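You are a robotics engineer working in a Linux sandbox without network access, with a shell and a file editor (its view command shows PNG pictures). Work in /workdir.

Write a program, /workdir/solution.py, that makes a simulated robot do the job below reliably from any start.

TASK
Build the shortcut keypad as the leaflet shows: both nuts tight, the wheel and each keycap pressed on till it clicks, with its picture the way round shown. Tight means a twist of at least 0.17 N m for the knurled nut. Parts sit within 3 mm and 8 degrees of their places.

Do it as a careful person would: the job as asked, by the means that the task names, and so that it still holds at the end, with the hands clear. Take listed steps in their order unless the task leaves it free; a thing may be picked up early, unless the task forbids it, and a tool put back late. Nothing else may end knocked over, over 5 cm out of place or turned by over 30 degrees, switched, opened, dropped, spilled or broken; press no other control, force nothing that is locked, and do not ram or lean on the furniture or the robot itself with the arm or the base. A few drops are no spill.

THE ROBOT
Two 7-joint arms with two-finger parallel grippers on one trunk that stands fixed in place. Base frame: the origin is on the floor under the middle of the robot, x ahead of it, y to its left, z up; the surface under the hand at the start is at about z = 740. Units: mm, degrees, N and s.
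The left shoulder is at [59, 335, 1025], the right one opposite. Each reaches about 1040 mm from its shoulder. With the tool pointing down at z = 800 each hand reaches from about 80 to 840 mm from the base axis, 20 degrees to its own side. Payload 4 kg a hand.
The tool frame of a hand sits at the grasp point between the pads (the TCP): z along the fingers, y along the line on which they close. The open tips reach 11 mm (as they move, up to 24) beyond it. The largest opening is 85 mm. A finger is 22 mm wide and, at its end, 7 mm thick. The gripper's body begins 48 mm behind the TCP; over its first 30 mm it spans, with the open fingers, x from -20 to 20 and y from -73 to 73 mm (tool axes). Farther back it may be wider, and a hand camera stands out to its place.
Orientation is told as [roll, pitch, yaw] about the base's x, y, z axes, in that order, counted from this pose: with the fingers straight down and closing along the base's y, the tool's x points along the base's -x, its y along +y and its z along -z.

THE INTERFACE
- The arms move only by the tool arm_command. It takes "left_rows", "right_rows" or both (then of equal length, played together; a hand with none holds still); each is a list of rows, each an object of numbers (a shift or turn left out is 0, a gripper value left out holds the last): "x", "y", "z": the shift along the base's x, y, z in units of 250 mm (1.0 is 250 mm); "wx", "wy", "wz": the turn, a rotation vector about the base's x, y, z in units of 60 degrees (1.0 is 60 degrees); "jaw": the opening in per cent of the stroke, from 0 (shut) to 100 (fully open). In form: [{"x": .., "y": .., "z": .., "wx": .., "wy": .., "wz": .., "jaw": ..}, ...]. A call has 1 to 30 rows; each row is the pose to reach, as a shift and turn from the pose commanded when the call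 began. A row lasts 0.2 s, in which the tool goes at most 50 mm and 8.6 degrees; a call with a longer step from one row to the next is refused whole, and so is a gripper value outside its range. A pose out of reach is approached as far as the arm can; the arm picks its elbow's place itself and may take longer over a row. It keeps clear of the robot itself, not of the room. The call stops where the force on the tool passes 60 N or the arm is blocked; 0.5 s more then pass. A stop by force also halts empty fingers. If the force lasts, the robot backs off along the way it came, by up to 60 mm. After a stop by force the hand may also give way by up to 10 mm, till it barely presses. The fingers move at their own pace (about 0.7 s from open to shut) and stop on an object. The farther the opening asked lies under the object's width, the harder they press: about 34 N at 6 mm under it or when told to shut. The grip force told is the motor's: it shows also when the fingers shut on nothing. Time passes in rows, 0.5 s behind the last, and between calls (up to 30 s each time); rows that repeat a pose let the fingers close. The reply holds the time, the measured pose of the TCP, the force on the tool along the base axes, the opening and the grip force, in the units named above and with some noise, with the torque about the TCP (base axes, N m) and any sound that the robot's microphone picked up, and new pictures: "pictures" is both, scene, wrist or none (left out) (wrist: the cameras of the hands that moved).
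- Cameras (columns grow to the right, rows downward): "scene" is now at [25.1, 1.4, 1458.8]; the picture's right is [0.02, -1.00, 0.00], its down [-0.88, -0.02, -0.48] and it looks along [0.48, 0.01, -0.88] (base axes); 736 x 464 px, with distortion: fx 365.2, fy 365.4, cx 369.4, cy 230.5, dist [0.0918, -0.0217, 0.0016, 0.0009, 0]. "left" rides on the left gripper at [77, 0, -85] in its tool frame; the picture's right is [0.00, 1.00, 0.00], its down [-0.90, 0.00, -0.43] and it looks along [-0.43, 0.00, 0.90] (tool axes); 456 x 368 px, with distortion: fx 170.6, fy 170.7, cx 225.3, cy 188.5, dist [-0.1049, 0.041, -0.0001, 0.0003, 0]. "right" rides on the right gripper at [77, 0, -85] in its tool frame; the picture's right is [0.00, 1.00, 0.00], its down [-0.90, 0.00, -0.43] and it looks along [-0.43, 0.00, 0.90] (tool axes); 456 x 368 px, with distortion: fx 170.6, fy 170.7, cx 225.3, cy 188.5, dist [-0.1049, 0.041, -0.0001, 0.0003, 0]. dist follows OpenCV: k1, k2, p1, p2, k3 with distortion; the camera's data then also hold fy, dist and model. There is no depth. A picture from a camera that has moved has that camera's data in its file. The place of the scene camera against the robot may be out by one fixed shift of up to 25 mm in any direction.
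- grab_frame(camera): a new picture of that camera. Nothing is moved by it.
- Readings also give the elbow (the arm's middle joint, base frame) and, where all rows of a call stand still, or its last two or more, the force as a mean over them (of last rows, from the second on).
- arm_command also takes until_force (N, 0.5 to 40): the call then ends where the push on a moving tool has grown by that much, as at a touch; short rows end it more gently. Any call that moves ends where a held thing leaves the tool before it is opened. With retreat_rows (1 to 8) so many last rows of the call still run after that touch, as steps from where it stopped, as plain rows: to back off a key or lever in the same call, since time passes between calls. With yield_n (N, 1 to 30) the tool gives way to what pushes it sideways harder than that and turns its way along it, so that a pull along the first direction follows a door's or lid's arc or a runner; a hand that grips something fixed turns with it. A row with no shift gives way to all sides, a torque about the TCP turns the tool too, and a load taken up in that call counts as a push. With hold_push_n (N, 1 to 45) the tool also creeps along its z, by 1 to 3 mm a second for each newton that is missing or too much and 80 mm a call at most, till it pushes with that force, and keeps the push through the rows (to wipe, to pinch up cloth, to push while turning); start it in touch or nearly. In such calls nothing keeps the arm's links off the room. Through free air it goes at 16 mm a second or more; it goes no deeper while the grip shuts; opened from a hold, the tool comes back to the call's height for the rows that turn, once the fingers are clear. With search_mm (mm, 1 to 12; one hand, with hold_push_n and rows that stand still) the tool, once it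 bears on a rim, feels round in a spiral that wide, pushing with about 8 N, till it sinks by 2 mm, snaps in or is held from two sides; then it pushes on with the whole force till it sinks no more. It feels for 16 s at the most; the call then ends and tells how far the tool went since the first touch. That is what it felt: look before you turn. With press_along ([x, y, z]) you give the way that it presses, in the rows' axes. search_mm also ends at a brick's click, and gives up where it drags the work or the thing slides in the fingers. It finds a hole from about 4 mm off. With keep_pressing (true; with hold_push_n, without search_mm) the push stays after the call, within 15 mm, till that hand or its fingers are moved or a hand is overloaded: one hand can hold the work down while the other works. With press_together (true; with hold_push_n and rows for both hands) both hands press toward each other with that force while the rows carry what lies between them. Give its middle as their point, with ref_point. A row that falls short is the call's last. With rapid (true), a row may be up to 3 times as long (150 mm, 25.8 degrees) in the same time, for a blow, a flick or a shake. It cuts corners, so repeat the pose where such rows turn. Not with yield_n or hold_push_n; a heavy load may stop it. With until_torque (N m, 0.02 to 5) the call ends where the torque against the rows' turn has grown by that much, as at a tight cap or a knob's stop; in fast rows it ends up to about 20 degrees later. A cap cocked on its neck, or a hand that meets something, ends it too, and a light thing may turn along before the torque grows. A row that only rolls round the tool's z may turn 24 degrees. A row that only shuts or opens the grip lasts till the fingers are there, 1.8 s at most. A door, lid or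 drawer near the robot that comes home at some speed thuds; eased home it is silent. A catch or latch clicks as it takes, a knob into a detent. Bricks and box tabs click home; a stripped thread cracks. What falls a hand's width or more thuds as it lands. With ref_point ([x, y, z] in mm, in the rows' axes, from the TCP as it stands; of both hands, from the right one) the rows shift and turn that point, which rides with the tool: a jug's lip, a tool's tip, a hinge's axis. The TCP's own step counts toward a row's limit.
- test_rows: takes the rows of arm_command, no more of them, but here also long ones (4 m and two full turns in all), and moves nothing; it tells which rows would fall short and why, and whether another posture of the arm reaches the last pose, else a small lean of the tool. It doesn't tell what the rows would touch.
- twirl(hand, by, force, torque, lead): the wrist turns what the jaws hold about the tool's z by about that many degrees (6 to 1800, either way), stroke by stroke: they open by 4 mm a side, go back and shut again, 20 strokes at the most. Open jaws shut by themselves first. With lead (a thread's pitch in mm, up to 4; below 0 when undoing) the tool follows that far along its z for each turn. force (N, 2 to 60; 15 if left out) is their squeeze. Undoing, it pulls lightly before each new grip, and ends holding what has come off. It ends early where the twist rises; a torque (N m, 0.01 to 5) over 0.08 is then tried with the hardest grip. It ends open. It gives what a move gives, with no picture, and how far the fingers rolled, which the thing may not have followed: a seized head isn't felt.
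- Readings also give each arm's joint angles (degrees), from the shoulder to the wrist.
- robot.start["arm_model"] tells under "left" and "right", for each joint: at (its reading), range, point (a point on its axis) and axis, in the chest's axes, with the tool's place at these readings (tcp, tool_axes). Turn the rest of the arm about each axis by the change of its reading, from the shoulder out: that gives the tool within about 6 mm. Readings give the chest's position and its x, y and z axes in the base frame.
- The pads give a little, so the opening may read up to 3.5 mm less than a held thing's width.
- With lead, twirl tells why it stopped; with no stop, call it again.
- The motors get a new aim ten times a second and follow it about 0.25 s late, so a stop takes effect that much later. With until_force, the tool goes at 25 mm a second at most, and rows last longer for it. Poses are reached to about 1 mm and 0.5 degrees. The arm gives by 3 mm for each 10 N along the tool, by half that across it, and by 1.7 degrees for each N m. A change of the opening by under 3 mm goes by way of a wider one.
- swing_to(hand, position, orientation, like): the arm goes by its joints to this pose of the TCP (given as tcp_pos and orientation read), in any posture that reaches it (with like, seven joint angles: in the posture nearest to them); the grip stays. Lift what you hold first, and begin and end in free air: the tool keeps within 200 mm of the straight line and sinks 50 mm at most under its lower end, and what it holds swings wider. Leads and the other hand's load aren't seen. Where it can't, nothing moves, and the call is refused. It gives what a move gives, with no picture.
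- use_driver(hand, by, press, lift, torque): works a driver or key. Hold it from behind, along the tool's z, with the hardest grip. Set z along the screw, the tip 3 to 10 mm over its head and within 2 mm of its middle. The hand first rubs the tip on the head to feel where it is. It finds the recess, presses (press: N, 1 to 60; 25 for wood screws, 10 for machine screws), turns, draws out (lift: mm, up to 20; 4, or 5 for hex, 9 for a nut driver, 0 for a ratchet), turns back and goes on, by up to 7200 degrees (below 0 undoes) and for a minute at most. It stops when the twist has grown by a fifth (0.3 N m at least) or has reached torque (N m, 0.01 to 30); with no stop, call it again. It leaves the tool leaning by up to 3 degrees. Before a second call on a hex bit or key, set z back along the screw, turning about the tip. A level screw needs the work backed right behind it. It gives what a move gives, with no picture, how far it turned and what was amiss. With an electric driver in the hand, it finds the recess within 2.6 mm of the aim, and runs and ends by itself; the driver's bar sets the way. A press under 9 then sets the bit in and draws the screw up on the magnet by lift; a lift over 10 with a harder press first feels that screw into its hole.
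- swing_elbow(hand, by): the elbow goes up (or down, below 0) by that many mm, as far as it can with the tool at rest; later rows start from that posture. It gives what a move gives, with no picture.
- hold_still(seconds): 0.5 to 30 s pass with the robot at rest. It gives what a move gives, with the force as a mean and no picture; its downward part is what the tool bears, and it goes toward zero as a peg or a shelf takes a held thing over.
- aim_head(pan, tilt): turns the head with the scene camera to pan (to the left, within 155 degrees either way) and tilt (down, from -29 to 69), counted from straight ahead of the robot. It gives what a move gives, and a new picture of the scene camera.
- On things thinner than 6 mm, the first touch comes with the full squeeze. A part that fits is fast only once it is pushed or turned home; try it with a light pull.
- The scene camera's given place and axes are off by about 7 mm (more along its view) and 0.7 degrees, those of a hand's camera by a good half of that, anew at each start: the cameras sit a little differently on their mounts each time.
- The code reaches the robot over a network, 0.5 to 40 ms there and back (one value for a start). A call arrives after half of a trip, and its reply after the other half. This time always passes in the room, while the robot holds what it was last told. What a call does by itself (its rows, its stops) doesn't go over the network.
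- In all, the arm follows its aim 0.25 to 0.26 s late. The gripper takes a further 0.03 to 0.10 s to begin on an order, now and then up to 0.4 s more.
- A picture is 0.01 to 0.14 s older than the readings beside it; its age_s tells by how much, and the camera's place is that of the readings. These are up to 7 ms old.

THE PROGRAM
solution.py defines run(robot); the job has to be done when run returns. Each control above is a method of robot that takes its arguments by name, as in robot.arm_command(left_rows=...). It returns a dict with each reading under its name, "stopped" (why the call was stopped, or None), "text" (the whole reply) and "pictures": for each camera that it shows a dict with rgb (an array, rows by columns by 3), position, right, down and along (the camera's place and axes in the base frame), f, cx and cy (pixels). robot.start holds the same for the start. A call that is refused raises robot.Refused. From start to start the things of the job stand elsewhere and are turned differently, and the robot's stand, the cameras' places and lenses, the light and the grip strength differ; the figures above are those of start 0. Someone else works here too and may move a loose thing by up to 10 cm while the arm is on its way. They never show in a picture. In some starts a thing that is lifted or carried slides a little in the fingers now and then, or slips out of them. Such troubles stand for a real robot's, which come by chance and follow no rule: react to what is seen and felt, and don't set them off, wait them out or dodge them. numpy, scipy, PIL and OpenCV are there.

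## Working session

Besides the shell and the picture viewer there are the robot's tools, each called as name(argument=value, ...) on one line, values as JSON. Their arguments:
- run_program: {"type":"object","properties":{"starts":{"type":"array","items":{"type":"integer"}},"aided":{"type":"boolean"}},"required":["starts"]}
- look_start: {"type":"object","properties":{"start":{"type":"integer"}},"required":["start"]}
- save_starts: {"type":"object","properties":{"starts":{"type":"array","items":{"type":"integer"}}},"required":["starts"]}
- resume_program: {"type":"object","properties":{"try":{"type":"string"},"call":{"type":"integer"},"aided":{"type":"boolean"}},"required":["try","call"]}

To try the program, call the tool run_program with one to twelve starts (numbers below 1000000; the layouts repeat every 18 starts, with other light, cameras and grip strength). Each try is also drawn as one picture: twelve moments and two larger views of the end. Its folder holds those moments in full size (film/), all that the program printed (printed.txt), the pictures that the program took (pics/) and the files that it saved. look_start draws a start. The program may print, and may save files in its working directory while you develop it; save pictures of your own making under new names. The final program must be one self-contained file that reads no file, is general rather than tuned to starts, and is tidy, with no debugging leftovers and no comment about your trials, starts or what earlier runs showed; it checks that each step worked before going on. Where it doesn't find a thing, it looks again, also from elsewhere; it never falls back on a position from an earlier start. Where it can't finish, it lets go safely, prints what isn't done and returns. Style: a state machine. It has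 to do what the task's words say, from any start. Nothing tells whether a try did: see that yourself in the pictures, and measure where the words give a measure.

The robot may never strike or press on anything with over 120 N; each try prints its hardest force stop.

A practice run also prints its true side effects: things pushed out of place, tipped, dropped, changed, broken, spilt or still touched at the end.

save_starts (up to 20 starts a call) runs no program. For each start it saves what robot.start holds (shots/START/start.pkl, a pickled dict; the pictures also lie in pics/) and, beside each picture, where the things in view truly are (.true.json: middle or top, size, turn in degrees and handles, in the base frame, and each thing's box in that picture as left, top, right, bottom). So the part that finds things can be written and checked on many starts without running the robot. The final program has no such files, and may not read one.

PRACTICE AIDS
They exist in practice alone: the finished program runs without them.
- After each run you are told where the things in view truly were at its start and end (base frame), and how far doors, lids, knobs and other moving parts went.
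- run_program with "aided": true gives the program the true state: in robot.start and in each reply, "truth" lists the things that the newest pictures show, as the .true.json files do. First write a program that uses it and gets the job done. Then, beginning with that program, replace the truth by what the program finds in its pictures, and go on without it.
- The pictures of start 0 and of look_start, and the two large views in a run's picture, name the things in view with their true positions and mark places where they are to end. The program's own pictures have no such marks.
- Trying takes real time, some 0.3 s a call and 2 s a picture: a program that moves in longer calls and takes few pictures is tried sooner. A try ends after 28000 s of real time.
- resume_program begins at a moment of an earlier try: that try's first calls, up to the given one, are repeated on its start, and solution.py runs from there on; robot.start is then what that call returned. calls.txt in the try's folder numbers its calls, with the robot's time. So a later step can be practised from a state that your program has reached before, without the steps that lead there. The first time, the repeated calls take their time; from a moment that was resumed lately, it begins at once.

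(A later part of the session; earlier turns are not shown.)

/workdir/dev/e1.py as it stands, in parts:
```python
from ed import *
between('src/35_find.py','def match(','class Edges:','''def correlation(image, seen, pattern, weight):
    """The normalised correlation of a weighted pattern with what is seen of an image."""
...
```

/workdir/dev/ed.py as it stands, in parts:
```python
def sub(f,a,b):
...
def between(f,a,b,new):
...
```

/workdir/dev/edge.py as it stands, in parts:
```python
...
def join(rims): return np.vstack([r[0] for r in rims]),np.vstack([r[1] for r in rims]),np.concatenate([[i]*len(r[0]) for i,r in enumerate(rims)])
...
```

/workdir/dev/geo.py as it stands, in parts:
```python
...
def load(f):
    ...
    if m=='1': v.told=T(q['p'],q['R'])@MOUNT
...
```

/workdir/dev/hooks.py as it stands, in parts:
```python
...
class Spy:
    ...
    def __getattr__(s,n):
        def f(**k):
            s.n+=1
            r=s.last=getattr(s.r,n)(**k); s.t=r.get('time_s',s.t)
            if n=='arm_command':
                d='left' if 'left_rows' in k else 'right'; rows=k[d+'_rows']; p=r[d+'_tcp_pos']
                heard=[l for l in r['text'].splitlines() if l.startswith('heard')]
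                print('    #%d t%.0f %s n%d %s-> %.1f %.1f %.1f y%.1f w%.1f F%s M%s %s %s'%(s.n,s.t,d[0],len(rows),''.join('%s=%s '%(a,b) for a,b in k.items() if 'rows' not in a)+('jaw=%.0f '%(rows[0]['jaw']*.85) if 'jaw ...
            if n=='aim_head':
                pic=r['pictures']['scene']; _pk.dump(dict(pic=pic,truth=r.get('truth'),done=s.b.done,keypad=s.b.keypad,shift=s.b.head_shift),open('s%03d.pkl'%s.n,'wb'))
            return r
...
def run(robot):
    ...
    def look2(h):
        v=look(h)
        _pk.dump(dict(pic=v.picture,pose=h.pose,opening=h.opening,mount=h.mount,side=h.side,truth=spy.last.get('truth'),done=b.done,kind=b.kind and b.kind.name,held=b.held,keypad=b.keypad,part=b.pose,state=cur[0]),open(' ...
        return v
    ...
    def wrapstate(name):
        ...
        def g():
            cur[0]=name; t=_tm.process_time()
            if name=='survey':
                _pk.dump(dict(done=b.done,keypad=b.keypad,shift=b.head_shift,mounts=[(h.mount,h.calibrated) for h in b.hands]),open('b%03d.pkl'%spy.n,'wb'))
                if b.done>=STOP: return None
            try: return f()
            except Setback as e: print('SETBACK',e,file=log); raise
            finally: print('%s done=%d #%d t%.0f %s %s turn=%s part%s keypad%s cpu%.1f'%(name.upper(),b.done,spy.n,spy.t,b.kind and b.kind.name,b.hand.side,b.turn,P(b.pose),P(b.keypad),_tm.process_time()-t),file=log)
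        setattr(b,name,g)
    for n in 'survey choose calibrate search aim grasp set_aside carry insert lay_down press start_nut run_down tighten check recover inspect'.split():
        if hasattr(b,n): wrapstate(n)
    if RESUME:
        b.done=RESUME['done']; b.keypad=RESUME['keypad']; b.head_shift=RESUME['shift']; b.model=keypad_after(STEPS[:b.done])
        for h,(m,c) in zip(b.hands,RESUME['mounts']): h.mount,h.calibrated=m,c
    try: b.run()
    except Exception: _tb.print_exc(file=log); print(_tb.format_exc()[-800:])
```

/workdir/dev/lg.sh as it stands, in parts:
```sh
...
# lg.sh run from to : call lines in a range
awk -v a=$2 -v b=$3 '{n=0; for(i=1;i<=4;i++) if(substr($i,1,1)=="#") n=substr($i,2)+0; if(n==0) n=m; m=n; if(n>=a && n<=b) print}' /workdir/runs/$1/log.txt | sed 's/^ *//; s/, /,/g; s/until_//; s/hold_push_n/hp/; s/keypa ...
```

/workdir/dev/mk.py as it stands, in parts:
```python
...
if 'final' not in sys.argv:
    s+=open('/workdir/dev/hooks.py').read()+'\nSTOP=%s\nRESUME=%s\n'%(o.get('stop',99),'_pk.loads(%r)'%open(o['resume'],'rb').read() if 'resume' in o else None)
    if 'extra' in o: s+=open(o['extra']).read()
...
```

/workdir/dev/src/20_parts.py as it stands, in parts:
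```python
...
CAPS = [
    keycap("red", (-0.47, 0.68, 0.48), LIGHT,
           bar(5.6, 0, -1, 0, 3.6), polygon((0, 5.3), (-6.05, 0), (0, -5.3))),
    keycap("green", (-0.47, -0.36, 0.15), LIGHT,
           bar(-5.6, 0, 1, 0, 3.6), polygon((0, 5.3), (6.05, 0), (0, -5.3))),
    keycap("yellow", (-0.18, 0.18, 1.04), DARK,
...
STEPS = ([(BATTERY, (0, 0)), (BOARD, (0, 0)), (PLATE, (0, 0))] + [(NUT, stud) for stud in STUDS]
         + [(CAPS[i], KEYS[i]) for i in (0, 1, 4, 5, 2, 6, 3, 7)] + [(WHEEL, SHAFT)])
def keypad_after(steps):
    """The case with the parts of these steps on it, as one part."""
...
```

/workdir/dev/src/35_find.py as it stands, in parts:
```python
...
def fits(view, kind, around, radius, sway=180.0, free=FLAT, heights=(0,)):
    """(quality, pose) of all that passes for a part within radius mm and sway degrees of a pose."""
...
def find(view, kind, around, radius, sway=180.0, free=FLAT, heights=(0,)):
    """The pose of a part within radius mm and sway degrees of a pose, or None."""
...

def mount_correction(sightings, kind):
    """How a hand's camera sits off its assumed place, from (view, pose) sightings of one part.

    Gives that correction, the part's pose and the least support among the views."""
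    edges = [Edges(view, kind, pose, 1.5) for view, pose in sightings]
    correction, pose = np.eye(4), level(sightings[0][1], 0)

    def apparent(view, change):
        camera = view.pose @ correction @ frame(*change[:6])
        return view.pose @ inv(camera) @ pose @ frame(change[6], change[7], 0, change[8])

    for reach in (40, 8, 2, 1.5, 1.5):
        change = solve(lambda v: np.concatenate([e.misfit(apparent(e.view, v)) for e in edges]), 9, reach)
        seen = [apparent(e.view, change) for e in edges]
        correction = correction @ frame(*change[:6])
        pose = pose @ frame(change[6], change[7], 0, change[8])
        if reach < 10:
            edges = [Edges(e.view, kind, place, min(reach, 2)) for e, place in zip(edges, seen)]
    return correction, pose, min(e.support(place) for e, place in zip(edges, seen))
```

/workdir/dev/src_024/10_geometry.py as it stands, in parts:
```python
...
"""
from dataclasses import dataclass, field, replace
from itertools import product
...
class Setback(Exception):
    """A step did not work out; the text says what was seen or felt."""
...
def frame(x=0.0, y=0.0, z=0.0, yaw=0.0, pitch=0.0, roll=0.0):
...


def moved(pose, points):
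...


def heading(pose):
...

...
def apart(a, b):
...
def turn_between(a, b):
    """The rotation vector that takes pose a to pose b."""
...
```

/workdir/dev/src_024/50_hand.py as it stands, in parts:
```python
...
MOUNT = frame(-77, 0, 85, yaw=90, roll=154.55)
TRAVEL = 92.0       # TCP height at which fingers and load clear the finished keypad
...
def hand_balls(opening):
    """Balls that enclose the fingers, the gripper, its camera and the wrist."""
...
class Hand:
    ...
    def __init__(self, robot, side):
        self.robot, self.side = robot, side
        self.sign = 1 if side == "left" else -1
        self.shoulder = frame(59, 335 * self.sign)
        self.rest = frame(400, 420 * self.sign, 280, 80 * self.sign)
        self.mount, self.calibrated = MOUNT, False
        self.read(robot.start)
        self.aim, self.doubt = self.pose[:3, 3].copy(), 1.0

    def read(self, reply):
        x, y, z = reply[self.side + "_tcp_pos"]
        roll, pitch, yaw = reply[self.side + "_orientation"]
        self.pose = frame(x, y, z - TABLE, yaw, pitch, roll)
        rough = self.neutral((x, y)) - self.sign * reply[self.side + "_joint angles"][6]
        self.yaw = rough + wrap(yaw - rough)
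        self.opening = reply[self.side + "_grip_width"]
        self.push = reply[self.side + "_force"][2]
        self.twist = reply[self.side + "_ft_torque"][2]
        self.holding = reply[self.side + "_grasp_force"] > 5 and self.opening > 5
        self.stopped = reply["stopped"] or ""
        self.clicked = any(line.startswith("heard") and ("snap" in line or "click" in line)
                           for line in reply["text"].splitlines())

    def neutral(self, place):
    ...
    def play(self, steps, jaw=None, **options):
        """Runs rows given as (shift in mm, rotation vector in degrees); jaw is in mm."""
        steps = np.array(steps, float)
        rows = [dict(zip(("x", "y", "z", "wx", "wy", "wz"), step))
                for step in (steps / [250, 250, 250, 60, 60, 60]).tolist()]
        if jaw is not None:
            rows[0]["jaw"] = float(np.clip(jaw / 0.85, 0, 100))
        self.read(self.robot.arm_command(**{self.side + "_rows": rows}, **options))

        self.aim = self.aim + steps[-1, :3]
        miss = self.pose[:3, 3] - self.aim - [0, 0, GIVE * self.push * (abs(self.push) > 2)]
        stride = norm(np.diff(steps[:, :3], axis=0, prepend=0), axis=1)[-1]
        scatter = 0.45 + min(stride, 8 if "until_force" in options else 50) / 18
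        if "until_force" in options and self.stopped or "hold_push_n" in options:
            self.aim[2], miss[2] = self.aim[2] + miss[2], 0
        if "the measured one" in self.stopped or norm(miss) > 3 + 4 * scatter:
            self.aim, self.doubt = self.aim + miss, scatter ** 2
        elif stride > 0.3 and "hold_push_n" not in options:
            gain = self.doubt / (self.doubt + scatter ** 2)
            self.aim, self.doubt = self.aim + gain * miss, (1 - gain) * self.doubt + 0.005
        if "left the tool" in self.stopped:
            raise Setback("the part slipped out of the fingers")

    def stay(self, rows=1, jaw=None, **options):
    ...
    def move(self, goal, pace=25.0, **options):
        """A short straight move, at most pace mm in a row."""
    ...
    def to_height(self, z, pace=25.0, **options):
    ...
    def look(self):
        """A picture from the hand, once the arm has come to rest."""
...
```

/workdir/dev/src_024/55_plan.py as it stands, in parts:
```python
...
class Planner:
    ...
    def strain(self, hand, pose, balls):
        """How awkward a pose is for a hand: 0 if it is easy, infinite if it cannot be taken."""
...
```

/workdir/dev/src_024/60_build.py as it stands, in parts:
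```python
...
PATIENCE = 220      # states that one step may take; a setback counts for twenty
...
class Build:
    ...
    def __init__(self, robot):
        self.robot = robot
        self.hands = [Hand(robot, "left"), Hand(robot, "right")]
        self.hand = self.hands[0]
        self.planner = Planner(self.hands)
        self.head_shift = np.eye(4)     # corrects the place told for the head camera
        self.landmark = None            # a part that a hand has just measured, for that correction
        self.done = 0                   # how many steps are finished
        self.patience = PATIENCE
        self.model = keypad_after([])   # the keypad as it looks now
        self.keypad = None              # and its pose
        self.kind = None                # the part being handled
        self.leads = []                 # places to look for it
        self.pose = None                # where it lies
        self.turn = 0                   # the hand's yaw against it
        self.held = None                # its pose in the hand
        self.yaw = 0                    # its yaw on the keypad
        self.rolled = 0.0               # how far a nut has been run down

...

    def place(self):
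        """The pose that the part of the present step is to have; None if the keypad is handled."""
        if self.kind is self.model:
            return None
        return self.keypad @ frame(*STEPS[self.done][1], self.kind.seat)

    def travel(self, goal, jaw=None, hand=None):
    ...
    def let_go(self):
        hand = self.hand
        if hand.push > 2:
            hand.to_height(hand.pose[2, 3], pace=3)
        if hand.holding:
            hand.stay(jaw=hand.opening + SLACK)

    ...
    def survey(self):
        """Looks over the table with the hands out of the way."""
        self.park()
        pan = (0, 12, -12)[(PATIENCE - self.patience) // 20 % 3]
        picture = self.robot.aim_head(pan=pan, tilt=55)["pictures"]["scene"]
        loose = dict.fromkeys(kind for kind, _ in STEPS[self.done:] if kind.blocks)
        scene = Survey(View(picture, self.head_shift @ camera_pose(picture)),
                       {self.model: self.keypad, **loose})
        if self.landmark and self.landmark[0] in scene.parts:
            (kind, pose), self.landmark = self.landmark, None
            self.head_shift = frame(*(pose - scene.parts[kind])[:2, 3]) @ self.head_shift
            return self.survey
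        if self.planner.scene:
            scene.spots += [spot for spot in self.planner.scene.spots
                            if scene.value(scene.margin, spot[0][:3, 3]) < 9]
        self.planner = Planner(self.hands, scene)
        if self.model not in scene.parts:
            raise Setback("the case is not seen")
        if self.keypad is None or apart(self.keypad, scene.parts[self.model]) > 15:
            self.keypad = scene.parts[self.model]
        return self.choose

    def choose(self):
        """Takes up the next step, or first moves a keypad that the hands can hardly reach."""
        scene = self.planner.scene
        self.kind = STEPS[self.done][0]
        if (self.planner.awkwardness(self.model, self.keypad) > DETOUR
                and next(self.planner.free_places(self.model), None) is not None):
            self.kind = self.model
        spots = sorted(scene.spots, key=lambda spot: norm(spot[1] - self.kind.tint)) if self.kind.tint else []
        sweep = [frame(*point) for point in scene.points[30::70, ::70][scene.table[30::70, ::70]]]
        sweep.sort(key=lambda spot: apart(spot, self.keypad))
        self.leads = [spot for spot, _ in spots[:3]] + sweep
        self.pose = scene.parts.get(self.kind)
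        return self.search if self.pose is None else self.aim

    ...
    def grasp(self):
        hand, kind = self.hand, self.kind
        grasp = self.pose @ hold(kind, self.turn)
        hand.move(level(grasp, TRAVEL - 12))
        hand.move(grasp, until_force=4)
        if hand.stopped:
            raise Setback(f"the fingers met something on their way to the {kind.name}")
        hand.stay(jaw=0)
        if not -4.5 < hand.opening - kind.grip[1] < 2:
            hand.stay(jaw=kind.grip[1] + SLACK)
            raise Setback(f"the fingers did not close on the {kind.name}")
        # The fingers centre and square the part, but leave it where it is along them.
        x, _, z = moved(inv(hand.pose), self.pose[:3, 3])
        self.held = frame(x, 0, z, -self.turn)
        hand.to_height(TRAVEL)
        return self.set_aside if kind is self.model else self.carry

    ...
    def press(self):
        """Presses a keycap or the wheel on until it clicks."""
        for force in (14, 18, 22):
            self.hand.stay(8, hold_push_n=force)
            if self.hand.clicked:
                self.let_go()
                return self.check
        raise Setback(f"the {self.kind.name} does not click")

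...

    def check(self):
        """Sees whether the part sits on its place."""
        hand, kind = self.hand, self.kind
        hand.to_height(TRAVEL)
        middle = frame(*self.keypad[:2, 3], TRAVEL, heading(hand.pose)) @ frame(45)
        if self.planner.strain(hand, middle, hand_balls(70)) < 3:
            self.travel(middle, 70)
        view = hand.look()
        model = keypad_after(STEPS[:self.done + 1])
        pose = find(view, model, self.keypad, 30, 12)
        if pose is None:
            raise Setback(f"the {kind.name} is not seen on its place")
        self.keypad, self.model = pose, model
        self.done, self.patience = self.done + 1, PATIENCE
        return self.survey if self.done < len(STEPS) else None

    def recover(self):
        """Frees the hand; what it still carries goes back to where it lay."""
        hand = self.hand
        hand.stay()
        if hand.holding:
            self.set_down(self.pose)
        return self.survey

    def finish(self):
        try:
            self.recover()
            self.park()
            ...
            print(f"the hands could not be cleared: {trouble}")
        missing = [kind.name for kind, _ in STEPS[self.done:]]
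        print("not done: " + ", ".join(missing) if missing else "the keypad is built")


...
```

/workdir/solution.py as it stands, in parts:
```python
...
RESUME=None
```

```bash
cd /workdir/dev; cat > e3.py <<'EOF'
from ed import *
H='src/50_hand.py'; B='src/60_build.py'
sub('src/10_geometry.py','from dataclasses','import re\nfrom dataclasses')
sub(H,'''        self.clicked = any(line.startswith("heard") and ("snap" in line or "click" in line)
                           for line in reply["text"].splitlines())
''','''        heard = " ".join(re.findall("^heard.*", reply["text"], re.MULTILINE))
        for sound in re.findall("snap|click|pop", heard):
            self.clicked = sound != "pop"
''')
sub(H,'''        self.mount, self.calibrated = MOUNT, False
''','''        self.mount, self.calibrated = MOUNT, False
        self.clicked = False        # a part was heard to go home, and not to come off again
''')
sub(H,'self.doubt + 0.005','self.doubt + 0.03')
sub(B,'''        self.done = 0                   # how many steps are finished
''','''        self.fitted = []                # the steps that are finished
        self.step = STEPS[0]            # the one in hand
''')
sub(B,'STEPS[self.done][1]','self.step[1]')
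sub(B,'''        if hand.push > 2:
            hand.to_height(hand.pose[2, 3], pace=3)
''','''        if hand.push > 4:
            hand.stay(int(hand.push / 4), hold_push_n=3)
''')
sub(B,'STEPS[self.done:] if kind.blocks','self.open_steps() if kind.blocks')
sub(B,'''    def place(self):''','''    def open_steps(self):
        return [step for step in STEPS if step not in self.fitted]

    def place(self):''')
sub(B,'''        self.kind = STEPS[self.done][0]
''','''        self.step = self.open_steps()[0]
        self.kind = self.step[0]
''')
sub(B,'''        hand.move(grasp, until_force=4)
        if hand.stopped:
''','''        for lift, pace in ((5, 25), (0, 1.5)):
            hand.move(frame(z=lift) @ grasp, pace, until_force=3)
            if hand.stopped:
                break
        if hand.pose[2, 3] > grasp[2, 3] + 2.5:
''')
sub(B,'''        for force in (14, 18, 22):
            self.hand.stay(8, hold_push_n=force)
            if self.hand.clicked:
                self.let_go()
                return self.check
''','''        hand = self.hand
        hand.clicked = False
        for force in (14, 16, 19, 22):
            if not hand.holding:
                hand.stay(jaw=0)
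            hand.stay(8, hold_push_n=force)
            if hand.clicked:
                self.let_go()
            if hand.clicked:
                return self.check
''')
between(B,'    def check(self):','    def recover(','''    def check(self):
        """Sees whether the new part sits on its place, and the earlier keycaps still do."""
        hand = self.hand
        steps = [step for step in STEPS if step in self.fitted or step is self.step]
        unseen = [step for step in steps if step is self.step or step[0] in CAPS]
        spot = moved(self.keypad, [self.step[1][0] / 3, 0, TRAVEL])
        poses = [frame(*spot, heading(hand.pose) + turn) @ frame(45) for turn in (0, 45, -45, 90, -90)]
        hand.to_height(TRAVEL)
        for pose in [pose for pose in poses if self.planner.strain(hand, pose, hand_balls(70)) < 3][:2] + [hand.pose]:
            self.travel(pose, 70)
            view = hand.look()
            keypad = find(view, keypad_after(steps), self.keypad, 30, 12)
            if keypad is not None:
                self.keypad = keypad
                unseen = [step for step in unseen if not in_place(view, keypad, *step)]
            if not unseen:
                break
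        self.fitted = [step for step in steps if step not in unseen]
        self.model = keypad_after(self.fitted)
        if unseen:
            raise Setback(f"the {unseen[0][0].name} is not seen on its place")
        self.patience = PATIENCE
        return self.survey if self.open_steps() else None

''')
sub(B,'STEPS[self.done:]]','self.open_steps()]')
sub('src/35_find.py','def mount_correction','''def in_place(view, keypad, kind, place):
    """Whether a part is seen on its place; a long part was already seen as the keypad's top."""
    seat = keypad @ frame(*place, kind.seat)
    return kind.long or any(apart(pose, seat) < 3 and norm(turn_between(pose, seat)) < 8
                            for _, pose in fits(view, kind, seat, 5, 10))


def mount_correction''')
import re
s=open('hooks.py').read()
s=s.replace("done=s.b.done","done=len(s.b.fitted)").replace("done=b.done","done=len(b.fitted)").replace("if b.done>=","if len(b.fitted)>=").replace("name.upper(),b.done","name.upper(),len(b.fitted)").replace("b.done=RESUME['done']","b.fitted=STEPS[:RESUME['done']]").replace("STEPS[:b.done]","b.fitted")
open('hooks.py','w').write(s)
EOF
python3 e3.py; grep -n "\.done" src/* hooks.py; python3 mk.py stop=3
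```

```text
(no output)
```

run_program(starts=[2,3,4,5,6,7,8,9], aided=true)

```text
start 2: the program ran to its end; ended at 176 s after 112 calls; force stops 0; side effects: none; picture: runs/025_start2/film.png
truly, at the start (base frame, mm): keypad case middle [448.0, 80.0, 761.0], turned -90.0 degrees; flat battery middle [286.0, 194.0, 746.0], turned 107.0 degrees; switch board middle [371.0, 340.0, 751.0], turned -90.0 degrees; key plate middle [538.0, 294.0, 744.0], turned -88.0 degrees; knurled nut middle [354.0, 3.0, 748.0], turned -178.0 degrees; knurled nut middle [531.0, 24.0, 748.0], turned -143.0 degrees; red keycap middle [588.0, -76.0, 746.0], turned 123.0 degrees; green keycap middle [394.0, -54.0, 746.0], turned 5.0 degrees; yellow keycap middle [541.0, -97.0, 746.0], turned -156.0 degrees; blue keycap middle [323.0, -210.0, 746.0], turned -162.0 degrees; white keycap middle [429.0, -113.0, 746.0], turned 143.0 degrees; black keycap middle [345.0, -82.0, 746.0], turned -56.0 degrees; orange keycap middle [355.0, -254.0, 746.0], turned -130.0 degrees; purple keycap middle [575.0, 17.0, 746.0], turned 51.0 degrees; keypad wheel middle [433.0, -53.0, 748.0], turned -177.0 degrees; keypad leaflet middle [717.0, 126.0, 873.0], turned -89.0 degrees
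truly, at the end (base frame, mm): keypad case middle [448.0, 79.0, 761.0], turned -90.0 degrees; switch board middle [448.0, 79.0, 770.0], turned -91.0 degrees; key plate middle [448.0, 79.0, 765.0], turned -90.0 degrees; knurled nut middle [354.0, 3.0, 748.0], turned -178.0 degrees; knurled nut middle [531.0, 24.0, 748.0], turned -143.0 degrees; red keycap middle [588.0, -76.0, 746.0], turned 123.0 degrees; green keycap middle [394.0, -54.0, 746.0], turned 5.0 degrees; yellow keycap middle [541.0, -97.0, 746.0], turned -156.0 degrees; blue keycap middle [323.0, -210.0, 746.0], turned -162.0 degrees; white keycap middle [429.0, -113.0, 746.0], turned 143.0 degrees; black keycap middle [345.0, -82.0, 746.0], turned -56.0 degrees; orange keycap middle [355.0, -254.0, 746.0], turned -130.0 degrees; purple keycap middle [575.0, 17.0, 746.0], turned 51.0 degrees; keypad wheel middle [433.0, -53.0, 748.0], turned -177.0 degrees; putty eraser middle [398.0, -510.0, 749.0], turned -98.0 degrees; pastels middle [498.0, -500.0, 750.0], turned -84.0 degrees
setback: the fingers did not close on the battery
not done: nut, nut, red keycap, green keycap, white keycap, black keycap, yellow keycap, orange keycap, blue keycap, purple keycap, wheel

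start 3: the program ran to its end; ended at 162 s after 94 calls; force stops 0; side effects: none; picture: runs/025_start3/film.png
truly, at the start (base frame, mm): keypad case middle [265.0, -28.0, 761.0], turned 96.0 degrees; flat battery middle [436.0, 107.0, 746.0], turned -67.0 degrees; switch board middle [355.0, 277.0, 751.0], turned 137.0 degrees; key plate middle [556.0, 277.0, 744.0], turned -84.0 degrees; knurled nut middle [494.0, 132.0, 748.0], turned 60.0 degrees; knurled nut middle [443.0, -57.0, 748.0], turned 17.0 degrees; red keycap middle [353.0, -17.0, 746.0], turned -15.0 degrees; green keycap middle [278.0, -254.0, 746.0], turned -172.0 degrees; yellow keycap middle [362.0, -156.0, 746.0], turned -75.0 degrees; blue keycap middle [398.0, 12.0, 746.0], turned -127.0 degrees; white keycap middle [544.0, -93.0, 746.0], turned -91.0 degrees; black keycap middle [414.0, -305.0, 746.0], turned -24.0 degrees; orange keycap middle [485.0, -97.0, 746.0], turned -119.0 degrees; purple keycap middle [577.0, 90.0, 746.0], turned 63.0 degrees; keypad wheel middle [507.0, -34.0, 748.0], turned -13.0 degrees; lid middle [650.0, 620.0, 908.0], turned -95.0 degrees
truly, at the end (base frame, mm): keypad case middle [266.0, -30.0, 761.0], turned 97.0 degrees; switch board middle [266.0, -31.0, 770.0], turned 97.0 degrees; key plate middle [266.0, -31.0, 765.0], turned 97.0 degrees; knurled nut middle [494.0, 132.0, 748.0], turned 60.0 degrees; knurled nut middle [443.0, -57.0, 748.0], turned 17.0 degrees; red keycap middle [353.0, -17.0, 746.0], turned -15.0 degrees; green keycap middle [278.0, -254.0, 746.0], turned -172.0 degrees; yellow keycap middle [362.0, -156.0, 746.0], turned -75.0 degrees; blue keycap middle [398.0, 12.0, 746.0], turned -127.0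 degrees; white keycap middle [544.0, -93.0, 746.0], turned -91.0 degrees; black keycap middle [414.0, -305.0, 746.0], turned -24.0 degrees; orange keycap middle [485.0, -97.0, 746.0], turned -119.0 degrees; purple keycap middle [577.0, 90.0, 746.0], turned 63.0 degrees; keypad wheel middle [507.0, -34.0, 748.0], turned -13.0 degrees; putty eraser middle [398.0, -560.0, 749.0], turned -98.0 degrees; pastels middle [498.0, -550.0, 750.0], turned -84.0 degrees
not done: nut, nut, red keycap, green keycap, white keycap, black keycap, yellow keycap, orange keycap, blue keycap, purple keycap, wheel

start 4: the program ran to its end; ended at 158 s after 91 calls; force stops 0; side effects: none; picture: runs/025_start4/film.png
truly, at the start (base frame, mm): keypad case middle [508.0, -63.0, 761.0], turned 153.0 degrees; flat battery middle [338.0, -31.0, 746.0], turned 50.0 degrees; switch board middle [289.0, 129.0, 751.0], turned 89.0 degrees; key plate middle [459.0, 164.0, 744.0], turned -84.0 degrees; knurled nut middle [263.0, 283.0, 748.0], turned 54.0 degrees; knurled nut middle [359.0, 167.0, 748.0], turned 55.0 degrees; red keycap middle [506.0, -273.0, 746.0], turned 99.0 degrees; green keycap middle [444.0, -220.0, 746.0], turned -142.0 degrees; yellow keycap middle [381.0, 58.0, 746.0], turned 81.0 degrees; blue keycap middle [318.0, -265.0, 746.0], turned 115.0 degrees; white keycap middle [581.0, -240.0, 746.0], turned 82.0 degrees; black keycap middle [510.0, -370.0, 746.0], turned 120.0 degrees; orange keycap middle [558.0, 36.0, 746.0], turned -139.0 degrees; purple keycap middle [543.0, -411.0, 746.0], turned -51.0 degrees; keypad wheel middle [366.0, -135.0, 748.0], turned 85.0 degrees; pastels middle [498.0, -600.0, 750.0], turned -84.0 degrees
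truly, at the end (base frame, mm): keypad case middle [507.0, -63.0, 761.0], turned 153.0 degrees; switch board middle [507.0, -63.0, 770.0], turned 153.0 degrees; key plate middle [507.0, -63.0, 765.0], turned 153.0 degrees; knurled nut middle [263.0, 283.0, 748.0], turned 54.0 degrees; knurled nut middle [359.0, 167.0, 748.0], turned 55.0 degrees; red keycap middle [506.0, -273.0, 746.0], turned 99.0 degrees; green keycap middle [444.0, -220.0, 746.0], turned -142.0 degrees; yellow keycap middle [381.0, 58.0, 746.0], turned 81.0 degrees; blue keycap middle [318.0, -265.0, 746.0], turned 115.0 degrees; white keycap middle [581.0, -240.0, 746.0], turned 82.0 degrees; black keycap middle [510.0, -370.0, 746.0], turned 120.0 degrees; orange keycap middle [558.0, 36.0, 746.0], turned -139.0 degrees; purple keycap middle [543.0, -411.0, 746.0], turned -51.0 degrees; keypad wheel middle [366.0, -135.0, 748.0], turned 85.0 degrees; lid middle [650.0, 570.0, 908.0], turned -95.0 degrees; putty eraser middle [398.0, -610.0, 749.0], turned -98.0 degrees
not done: nut, nut, red keycap, green keycap, white keycap, black keycap, yellow keycap, orange keycap, blue keycap, purple keycap, wheel

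start 5: the program ran to its end; ended at 158 s after 94 calls; force stops 0; side effects: none; picture: runs/025_start5/film.png
truly, at the start (base frame, mm): keypad case middle [534.0, -7.0, 761.0], turned 95.0 degrees; flat battery middle [371.0, 92.0, 746.0], turned -134.0 degrees; switch board middle [429.0, 254.0, 751.0], turned -166.0 degrees; key plate middle [627.0, 251.0, 744.0], turned 68.0 degrees; knurled nut middle [340.0, 163.0, 748.0], turned 120.0 degrees; knurled nut middle [523.0, 142.0, 748.0], turned 131.0 degrees; red keycap middle [550.0, -221.0, 746.0], turned -173.0 degrees; green keycap middle [663.0, -402.0, 746.0], turned 79.0 degrees; yellow keycap middle [687.0, -54.0, 746.0], turned -125.0 degrees; blue keycap middle [518.0, -266.0, 746.0], turned -8.0 degrees; white keycap middle [447.0, 6.0, 746.0], turned 153.0 degrees; black keycap middle [591.0, -211.0, 746.0], turned 106.0 degrees; orange keycap middle [634.0, -13.0, 746.0], turned -69.0 degrees; purple keycap middle [467.0, -81.0, 746.0], turned -121.0 degrees; keypad wheel middle [541.0, -164.0, 748.0], turned 86.0 degrees; pastels middle [598.0, -600.0, 750.0], turned -84.0 degrees
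truly, at the end (base frame, mm): keypad case middle [533.0, -7.0, 761.0], turned 96.0 degrees; switch board middle [533.0, -8.0, 770.0], turned -84.0 degrees; key plate middle [533.0, -8.0, 765.0], turned -84.0 degrees; knurled nut middle [340.0, 163.0, 748.0], turned 120.0 degrees; knurled nut middle [523.0, 142.0, 748.0], turned 131.0 degrees; red keycap middle [550.0, -221.0, 746.0], turned -173.0 degrees; green keycap middle [663.0, -402.0, 746.0], turned 79.0 degrees; yellow keycap middle [687.0, -54.0, 746.0], turned -125.0 degrees; blue keycap middle [518.0, -266.0, 746.0], turned -8.0 degrees; white keycap middle [447.0, 6.0, 746.0], turned 153.0 degrees; black keycap middle [591.0, -211.0, 746.0], turned 106.0 degrees; orange keycap middle [634.0, -13.0, 746.0], turned -69.0 degrees; purple keycap middle [467.0, -81.0, 746.0], turned -121.0 degrees; keypad wheel middle [541.0, -164.0, 748.0], turned 86.0 degrees; putty eraser middle [498.0, -610.0, 749.0], turned -98.0 degrees; pastels middle [598.0, -600.0, 750.0], turned -84.0 degrees
not done: nut, nut, red keycap, green keycap, white keycap, black keycap, yellow keycap, orange keycap, blue keycap, purple keycap, wheel

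start 6: the program ran to its end; ended at 240 s after 136 calls; force stops 0; side effects: none; picture: runs/025_start6/film.png
truly, at the start (base frame, mm): keypad case middle [632.0, -215.0, 761.0], turned -108.0 degrees; flat battery middle [510.0, 116.0, 746.0], turned 137.0 degrees; switch board middle [438.0, 311.0, 751.0], turned 93.0 degrees; key plate middle [547.0, 276.0, 744.0], turned -87.0 degrees; knurled nut middle [390.0, 56.0, 748.0], turned 148.0 degrees; knurled nut middle [288.0, 105.0, 748.0], turned 179.0 degrees; red keycap middle [442.0, 0.0, 746.0], turned -31.0 degrees; green keycap middle [335.0, -97.0, 746.0], turned -19.0 degrees; yellow keycap middle [512.0, 55.0, 746.0], turned 170.0 degrees; blue keycap middle [512.0, -120.0, 746.0], turned -112.0 degrees; white keycap middle [283.0, 29.0, 746.0], turned 116.0 degrees; black keycap middle [334.0, 31.0, 746.0], turned -173.0 degrees; orange keycap middle [495.0, -193.0, 746.0], turned -111.0 degrees; purple keycap middle [423.0, -183.0, 746.0], turned -2.0 degrees; keypad wheel middle [571.0, 116.0, 748.0], turned -167.0 degrees; putty eraser middle [448.0, -460.0, 749.0], turned -98.0 degrees
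truly, at the end (base frame, mm): keypad case middle [469.0, -69.0, 761.0], turned -149.0 degrees; switch board middle [469.0, -70.0, 770.0], turned 30.0 degrees; key plate middle [469.0, -70.0, 765.0], turned 31.0 degrees; knurled nut middle [390.0, 56.0, 748.0], turned 148.0 degrees; knurled nut middle [288.0, 105.0, 748.0], turned 179.0 degrees; red keycap middle [442.0, 0.0, 746.0], turned -31.0 degrees; green keycap middle [335.0, -97.0, 746.0], turned -19.0 degrees; yellow keycap middle [512.0, 55.0, 746.0], turned 170.0 degrees; blue keycap middle [512.0, -120.0, 746.0], turned -112.0 degrees; white keycap middle [283.0, 29.0, 746.0], turned 116.0 degrees; black keycap middle [334.0, 31.0, 746.0], turned -173.0 degrees; orange keycap middle [495.0, -193.0, 746.0], turned -111.0 degrees; purple keycap middle [423.0, -183.0, 746.0], turned -2.0 degrees; keypad wheel middle [571.0, 116.0, 748.0], turned -167.0 degrees; putty eraser middle [448.0, -460.0, 749.0], turned -98.0 degrees; pastels middle [548.0, -450.0, 750.0], turned -84.0 degrees
setback: the fingers met something on their way to the plate
not done: nut, nut, red keycap, green keycap, white keycap, black keycap, yellow keycap, orange keycap, blue keycap, purple keycap, wheel

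start 7: the program ran to its end; ended at 474 s after 239 calls; force stops 0; side effects: none; picture: runs/025_start7/film.png
truly, at the start (base frame, mm): keypad case middle [582.0, 70.0, 761.0], turned -162.0 degrees; flat battery middle [411.0, 235.0, 746.0], turned -30.0 degrees; switch board middle [511.0, 258.0, 751.0], turned -79.0 degrees; key plate middle [628.0, 315.0, 744.0], turned -91.0 degrees; knurled nut middle [613.0, 178.0, 748.0], turned -135.0 degrees; knurled nut middle [369.0, 109.0, 748.0], turned 65.0 degrees; red keycap middle [677.0, -47.0, 746.0], turned 116.0 degrees; green keycap middle [494.0, -80.0, 746.0], turned -94.0 degrees; yellow keycap middle [370.0, 174.0, 746.0], turned -116.0 degrees; blue keycap middle [432.0, 82.0, 746.0], turned 4.0 degrees; white keycap middle [634.0, -349.0, 746.0], turned -44.0 degrees; black keycap middle [400.0, -96.0, 746.0], turned 149.0 degrees; orange keycap middle [550.0, -367.0, 746.0], turned 9.0 degrees; purple keycap middle [628.0, -268.0, 746.0], turned 157.0 degrees; keypad wheel middle [418.0, 19.0, 748.0], turned 33.0 degrees; putty eraser middle [498.0, -510.0, 749.0], turned -98.0 degrees
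truly, at the end (base frame, mm): keypad case middle [436.0, -180.0, 761.0], turned -180.0 degrees; flat battery middle [436.0, -180.0, 752.0], turned -179.0 degrees; switch board middle [478.0, -53.0, 758.0], turned -177.0 degrees; key plate middle [628.0, 315.0, 744.0], turned -91.0 degrees; knurled nut middle [613.0, 178.0, 748.0], turned -135.0 degrees; knurled nut middle [369.0, 109.0, 748.0], turned 65.0 degrees; red keycap middle [677.0, -47.0, 746.0], turned 116.0 degrees; yellow keycap middle [370.0, 174.0, 746.0], turned -116.0 degrees; blue keycap middle [432.0, 82.0, 746.0], turned 4.0 degrees; white keycap middle [634.0, -349.0, 746.0], turned -44.0 degrees; black keycap middle [400.0, -96.0, 746.0], turned 149.0 degrees; orange keycap middle [550.0, -367.0, 746.0], turned 9.0 degrees; purple keycap middle [628.0, -268.0, 746.0], turned 157.0 degrees; keypad wheel middle [418.0, 19.0, 748.0], turned 33.0 degrees; putty eraser middle [498.0, -510.0, 749.0], turned -98.0 degrees; pastels middle [598.0, -500.0, 750.0], turned -84.0 degrees
setback: the part slipped out of the fingers
setback: the fingers met something on their way to the board
setback: the fingers met something on their way to the board
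setback: the fingers met something on their way to the board
setback: the fingers met something on their way to the board
setback: the board is not found
setback: the fingers met something on their way to the board
not done: board, plate, nut, nut, red keycap, green keycap, white keycap, black keycap, yellow keycap, orange keycap, blue keycap, purple keycap, wheel

start 8: the program ran to its end; ended at 545 s after 310 calls; force stops 0; side effects: none; picture: runs/025_start8/film.png
truly, at the start (base frame, mm): keypad case middle [429.0, 71.0, 761.0], turned 6.0 degrees; flat battery middle [411.0, 230.0, 746.0], turned -6.0 degrees; switch board middle [507.0, 340.0, 751.0], turned 88.0 degrees; key plate middle [604.0, 214.0, 744.0], turned 92.0 degrees; knurled nut middle [351.0, 410.0, 748.0], turned -113.0 degrees; knurled nut middle [384.0, -79.0, 748.0], turned -139.0 degrees; red keycap middle [579.0, -63.0, 746.0], turned -36.0 degrees; green keycap middle [413.0, -1.0, 746.0], turned -154.0 degrees; yellow keycap middle [584.0, -204.0, 746.0], turned -135.0 degrees; blue keycap middle [544.0, 146.0, 746.0], turned -168.0 degrees; white keycap middle [474.0, 150.0, 746.0], turned -136.0 degrees; black keycap middle [485.0, -94.0, 746.0], turned 0.0 degrees; orange keycap middle [522.0, -187.0, 746.0], turned 17.0 degrees; purple keycap middle [636.0, -123.0, 746.0], turned -76.0 degrees; keypad wheel middle [360.0, -195.0, 748.0], turned -71.0 degrees
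truly, at the end (base frame, mm): keypad case middle [430.0, 68.0, 761.0], turned 5.0 degrees; switch board middle [474.0, 104.0, 770.0], turned 30.0 degrees; key plate middle [604.0, 214.0, 744.0], turned 92.0 degrees; knurled nut middle [351.0, 410.0, 748.0], turned -113.0 degrees; knurled nut middle [384.0, -79.0, 748.0], turned -139.0 degrees; red keycap middle [579.0, -63.0, 746.0], turned -36.0 degrees; green keycap middle [413.0, -1.0, 746.0], turned -154.0 degrees; yellow keycap middle [584.0, -204.0, 746.0], turned -135.0 degrees; white keycap middle [474.0, 150.0, 746.0], turned -136.0 degrees; black keycap middle [485.0, -94.0, 746.0], turned 0.0 degrees; orange keycap middle [522.0, -187.0, 746.0], turned 17.0 degrees; purple keycap middle [636.0, -123.0, 746.0], turned -76.0 degrees; keypad wheel middle [360.0, -195.0, 748.0], turned -71.0 degrees; putty eraser middle [448.0, -510.0, 749.0], turned -98.0 degrees; pastels middle [548.0, -500.0, 750.0], turned -84.0 degrees; lid middle [700.0, 670.0, 908.0], turned -95.0 degrees
setback: the part slipped out of the fingers
setback: the part slipped out of the fingers
setback: the board is not found
not done: board, plate, nut, nut, red keycap, green keycap, white keycap, black keycap, yellow keycap, orange keycap, blue keycap, purple keycap, wheel

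start 9: the program ran to its end; ended at 527 s after 288 calls; force stops 0; side effects: none; picture: runs/025_start9/film.png
truly, at the start (base frame, mm): keypad case middle [486.0, 80.0, 761.0], turned 46.0 degrees; flat battery middle [271.0, 112.0, 746.0], turned 85.0 degrees; switch board middle [412.0, 285.0, 751.0], turned -99.0 degrees; key plate middle [562.0, 312.0, 744.0], turned -89.0 degrees; knurled nut middle [708.0, 309.0, 748.0], turned 5.0 degrees; knurled nut middle [326.0, 292.0, 748.0], turned -117.0 degrees; red keycap middle [429.0, -79.0, 746.0], turned 70.0 degrees; green keycap middle [497.0, -44.0, 746.0], turned 60.0 degrees; yellow keycap middle [359.0, -140.0, 746.0], turned -159.0 degrees; blue keycap middle [383.0, -84.0, 746.0], turned -108.0 degrees; white keycap middle [641.0, -210.0, 746.0], turned 126.0 degrees; black keycap middle [303.0, -97.0, 746.0], turned -83.0 degrees; orange keycap middle [350.0, -270.0, 746.0], turned 11.0 degrees; purple keycap middle [505.0, -117.0, 746.0], turned -180.0 degrees; keypad wheel middle [451.0, -249.0, 748.0], turned 29.0 degrees; keypad leaflet middle [735.0, 42.0, 873.0], turned -82.0 degrees
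truly, at the end (base frame, mm): keypad case middle [487.0, 78.0, 761.0], turned 46.0 degrees; switch board middle [500.0, 93.0, 784.0], turned -127.0 degrees; key plate middle [562.0, 312.0, 744.0], turned -89.0 degrees; knurled nut middle [708.0, 309.0, 748.0], turned 5.0 degrees; knurled nut middle [326.0, 292.0, 748.0], turned -117.0 degrees; red keycap middle [429.0, -79.0, 746.0], turned 70.0 degrees; green keycap middle [497.0, -44.0, 746.0], turned 60.0 degrees; yellow keycap middle [359.0, -140.0, 746.0], turned -159.0 degrees; blue keycap middle [383.0, -84.0, 746.0], turned -108.0 degrees; white keycap middle [641.0, -210.0, 746.0], turned 126.0 degrees; black keycap middle [303.0, -97.0, 746.0], turned -83.0 degrees; orange keycap middle [350.0, -270.0, 746.0], turned 11.0 degrees; purple keycap middle [505.0, -117.0, 746.0], turned -180.0 degrees; keypad wheel middle [451.0, -249.0, 748.0], turned 29.0 degrees; putty eraser middle [398.0, -510.0, 749.0], turned -98.0 degrees; pastels middle [498.0, -500.0, 750.0], turned -84.0 degrees
setback: the part slipped out of the fingers
setback: the part slipped out of the fingers
setback: the pictures of the right hand do not agree
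setback: the pictures of the right hand do not agree
setback: the pictures of the right hand do not agree
setback: the pictures of the right hand do not agree
setback: the pictures of the right hand do not agree
not done: board, plate, nut, nut, red keycap, green keycap, white keycap, black keycap, yellow keycap, orange keycap, blue keycap, purple keycap, wheel
```

```bash
cd /workdir; for s in 7 8 9; do echo == $s; grep -n -B9 "SETBACK the part slipped" runs/025_start$s/log.txt | sed 's/, /,/g; s/keypad(.*//; s/M\[[^]]*\]//; s/^[0-9]*[-:] *//' | cut -c1-190; done
```

```text
== 7
#60 t116 l n1 -> 509.8 259.6 93.5 y100.3 w57.0 F[0.3,-0.3,0.0]    
AIM done=1 #61 t116 board left turn=180 part(510.8 258.1 0.0 y-79.1) 
#62 t119 l n1 -> 508.0 259.5 81.2 y100.8 w57.0 F[0.3,0.2,0.1]    
#63 t121 l n3 until_force=3 -> 509.1 261.0 28.3 y100.8 w56.7 F[-0.6,-0.1,-0.4]    
#64 t123 l n4 until_force=3 -> 509.4 261.5 24.0 y100.8 w56.7 F[-0.8,-0.2,-0.6]    
#65 t124 l n1 jaw=0 -> 509.5 261.5 24.1 y100.8 w48.1 F[0.0,0.0,2.2]    | board [  0.5  -3.5 -13.1] y-79 tilt0 g23
#66 t125 l n3 -> 508.9 262.1 91.6 y100.8 w48.1 F[0.1,0.0,-0.5]    | board [  1.1  -4.1 -12.6] y-79 tilt0 g24
GRASP done=1 #66 t125 board left turn=180 part(510.8 258.1 0.0 y-79.1) 
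#67 t128 l n11 -> 477.2 -96.1 88.9 y0.6 w0.1 F[-0.4,-0.2,-0.5]  w 11 (left hand): the held thing left the too  | board [  0.8  41.1 -70.9] y-176 tilt15 g18
SETBACK the part slipped out of the fingers
== 8
CHOOSE done=1 #50 t98 board left turn=180 part(509.5 340.0 0.0 y89.0) 
#51 t102 l n6 jaw=57 -> 509.2 335.1 92.0 y89.3 w56.6 F[-0.3,-0.3,0.6]    
#52 t102 l n1 -> 510.1 335.3 91.7 y89.3 w56.6 F[-0.2,1.0,0.3]    
AIM done=1 #53 t102 board left turn=0 part(506.7 340.1 0.0 y87.9) 
#54 t105 l n1 -> 507.4 335.1 80.3 y87.9 w56.6 F[0.0,-0.4,0.4]    
#55 t107 l n3 until_force=3 -> 504.9 337.0 27.7 y88.0 w56.6 F[-0.4,0.7,-1.1]    
#56 t108 l n4 until_force=3 -> 506.1 335.9 24.6 y87.7 w56.6 F[-0.2,-0.6,0.5]    
#57 t110 l n1 jaw=0 -> 506.2 335.8 24.8 y87.7 w47.9 F[0.7,0.3,0.6]    | board [ -0.2   4.2 -13.8] y88 tilt0 g38
#58 t112 l n3 -> 507.1 336.7 92.8 y87.8 w0.1 F[0.3,-0.8,-0.2]  ow 3 (left hand): the held thing left the too  | board [  3.9   3.3 -81.8] y89 tilt0 g30
SETBACK the part slipped out of the fingers
-
#155 t245 l n30 hold_push_n=1.5 -> 425.9 68.0 61.5 y4.9 w48.0 F[-0.2,-0.3,0.4]    | board [  3.1   0.  -16.5] y5 tilt0 g38
INSERT done=1 #155 t245 board left turn=0 part(510.7 340.1 0.0 y89.5) 
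#156 t247 l n7 until_force=3 -> 427.1 67.4 47.0 y4.9 w48.0 F[0.0,-0.1,-0.6]   as was asked; the commanded pose now lies on  | board [  2.9   0.6 -17. ] y5 tilt0 g38
#157 t249 l n7 -> 426.3 68.3 72.9 y4.9 w48.0 F[0.1,0.2,-0.8]    | board [  3.7   0.7 -16.9] y5 tilt0 g39
LAY_DOWN done=1 #157 t249 board left turn=0 part(510.7 340.1 0.0 y89.5) 
#158 t250 l n1 -> 427.4 69.7 91.7 y4.9 w48.0 F[0.1,0.5,-0.7]    | board [  3.6   0.3 -16.7] y5 tilt0 g38
#159 t251 l n4 -> 463.7 158.8 89.8 y4.9 w48.0 F[-0.9,0.2,0.2]    | board [  3.3   0.2 -16.8] y5 tilt0 g38
#160 t252 l n1 -> 463.5 158.8 90.8 y4.9 w48.0 F[0.1,-0.1,-0.4]    | board [  3.5   0.2 -16.8] y5 tilt0 g38
#162 t254 l n5 -> 477.0 35.8 93.1 y8.9 w0.2 F[-1.2,-4.3,0.0]  ow 5 (left hand): the held thing left the too  | case [-47.   32.2 -72.1] y5 tilt0 g30
SETBACK the part slipped out of the fingers
== 9
#46 t84 l n1 -> 414.6 287.4 91.6 y81.5 w56.9 F[-1.1,0.0,1.3]    
AIM done=1 #47 t84 board left turn=180 part(412.1 284.5 0.0 y-98.9) 
#48 t86 l n1 -> 413.8 285.9 80.5 y81.0 w56.9 F[-0.5,-0.1,0.8]    
#49 t89 l n3 until_force=3 -> 413.4 287.6 29.2 y81.0 w56.9 F[-0.3,0.4,0.0]    
#50 t90 l n4 until_force=3 -> 412.6 288.3 25.5 y81.0 w56.9 F[-0.3,0.1,0.3]    
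#51 t92 l n1 jaw=0 -> 413.0 288.2 24.7 y81.1 w48.1 F[0.4,0.4,-0.2]    | board [ -1.   -3.2 -13.7] y-99 tilt0 g35
#52 t93 l n3 -> 414.5 287.9 93.4 y81.1 w48.1 F[0.3,-0.1,-0.7]    | board [ -0.5  -2.9 -13.4] y-99 tilt0 g35
GRASP done=1 #52 t93 board left turn=180 part(412.1 284.5 0.0 y-98.9) 
#53 t95 l n4 -> 455.1 173.8 94.3 y46.1 w0.0 F[0.3,-0.5,-0.3]  ow 4 (left hand): the held thing left the too  | case [ 31.9 -95.8 -73.3] y46 tilt0 g28
SETBACK the part slipped out of the fingers
-
#63 t109 l n1 -> 410.8 287.6 78.4 y72.4 w57.6 F[-0.1,0.4,-0.7]    
#64 t112 l n3 until_force=3 -> 410.2 286.8 27.7 y72.3 w57.6 F[0.5,0.5,0.1]    
#65 t113 l n4 until_force=3 -> 412.6 287.2 22.2 y72.3 w57.6 F[0.0,-0.2,0.1]    
#66 t115 l n1 jaw=0 -> 412.1 286.5 23.5 y72.2 w48.0 F[-1.0,-0.2,5.2]    | board [ -1.1  -2.5 -12.5] y-108 tilt0 g35
#67 t116 l n3 -> 411.1 287.0 90.1 y72.3 w48.0 F[-0.1,-1.1,-0.7]    | board [ -1.1  -2.  -12.1] y-108 tilt0 g35
GRASP done=1 #67 t116 board left turn=180 part(411.0 284.6 0.0 y-107.7) 
#68 t117 l n4 -> 454.9 172.3 89.4 y46.0 w48.0 F[-0.9,0.1,-1.4]    | board [ -1.9  -2.3 -12.4] y-134 tilt0 g34
#69 t118 l n1 -> 455.0 172.2 90.6 y46.0 w48.0 F[1.1,-1.1,-0.8]    | board [ -2.   -2.2 -12.6] y-134 tilt0 g34
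#71 t120 l n5 -> 523.2 64.3 93.8 y48.4 w0.0 F[0.0,-1.7,0.5]  ow 5 (left hand): the held thing left the too  | board [-23.2  28.7 -49.8] y-127 tilt9 g28
SETBACK the part slipped out of the fingers
```

```bash
cd /workdir; ls runs/025_start8/film; python3 - <<'EOF'
import cv2,glob,numpy as np,pickle
ims=[]
for s in (7,8,9):
    q=pickle.load(open(sorted(glob.glob(f'/workdir/runs/025_start{s}/s[0-9]*.pkl'))[-1],'rb'))
    ims.append(cv2.resize(q['pic']['rgb'][130:330,230:480,::-1],None,fx=2,fy=2,interpolation=cv2.INTER_CUBIC))
    print([t for t in q['truth'] if 'board' in t['name']])
cv2.imwrite('/tmp/a.png',np.hstack(ims))
EOF
```

```text
00_0s.png
01_19s.png
02_51s.png
03_76s.png
04_105s.png
05_130s.png
06_192s.png
07_245s.png
08_305s.png
09_354s.png
10_493s.png
11_545s.png
[{'name': 'switch board', 'centre': [478.0, -53.0, 758.0], 'size': [190.0, 58.0, 22.0], 'yaw': -177.0, 'tilt': 15, 'foot_top_z': [740.0, 776.0]}]
[{'name': 'switch board', 'centre': [474.0, 104.0, 770.0], 'size': [190.0, 58.0, 22.0], 'yaw': 30.0, 'tilt': 8, 'foot_top_z': [749.0, 790.0]}]
[{'name': 'switch board', 'centre': [500.0, 93.0, 784.0], 'size': [190.0, 58.0, 22.0], 'yaw': -127.0, 'tilt': 9, 'foot_top_z': [759.0, 809.0]}]
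```

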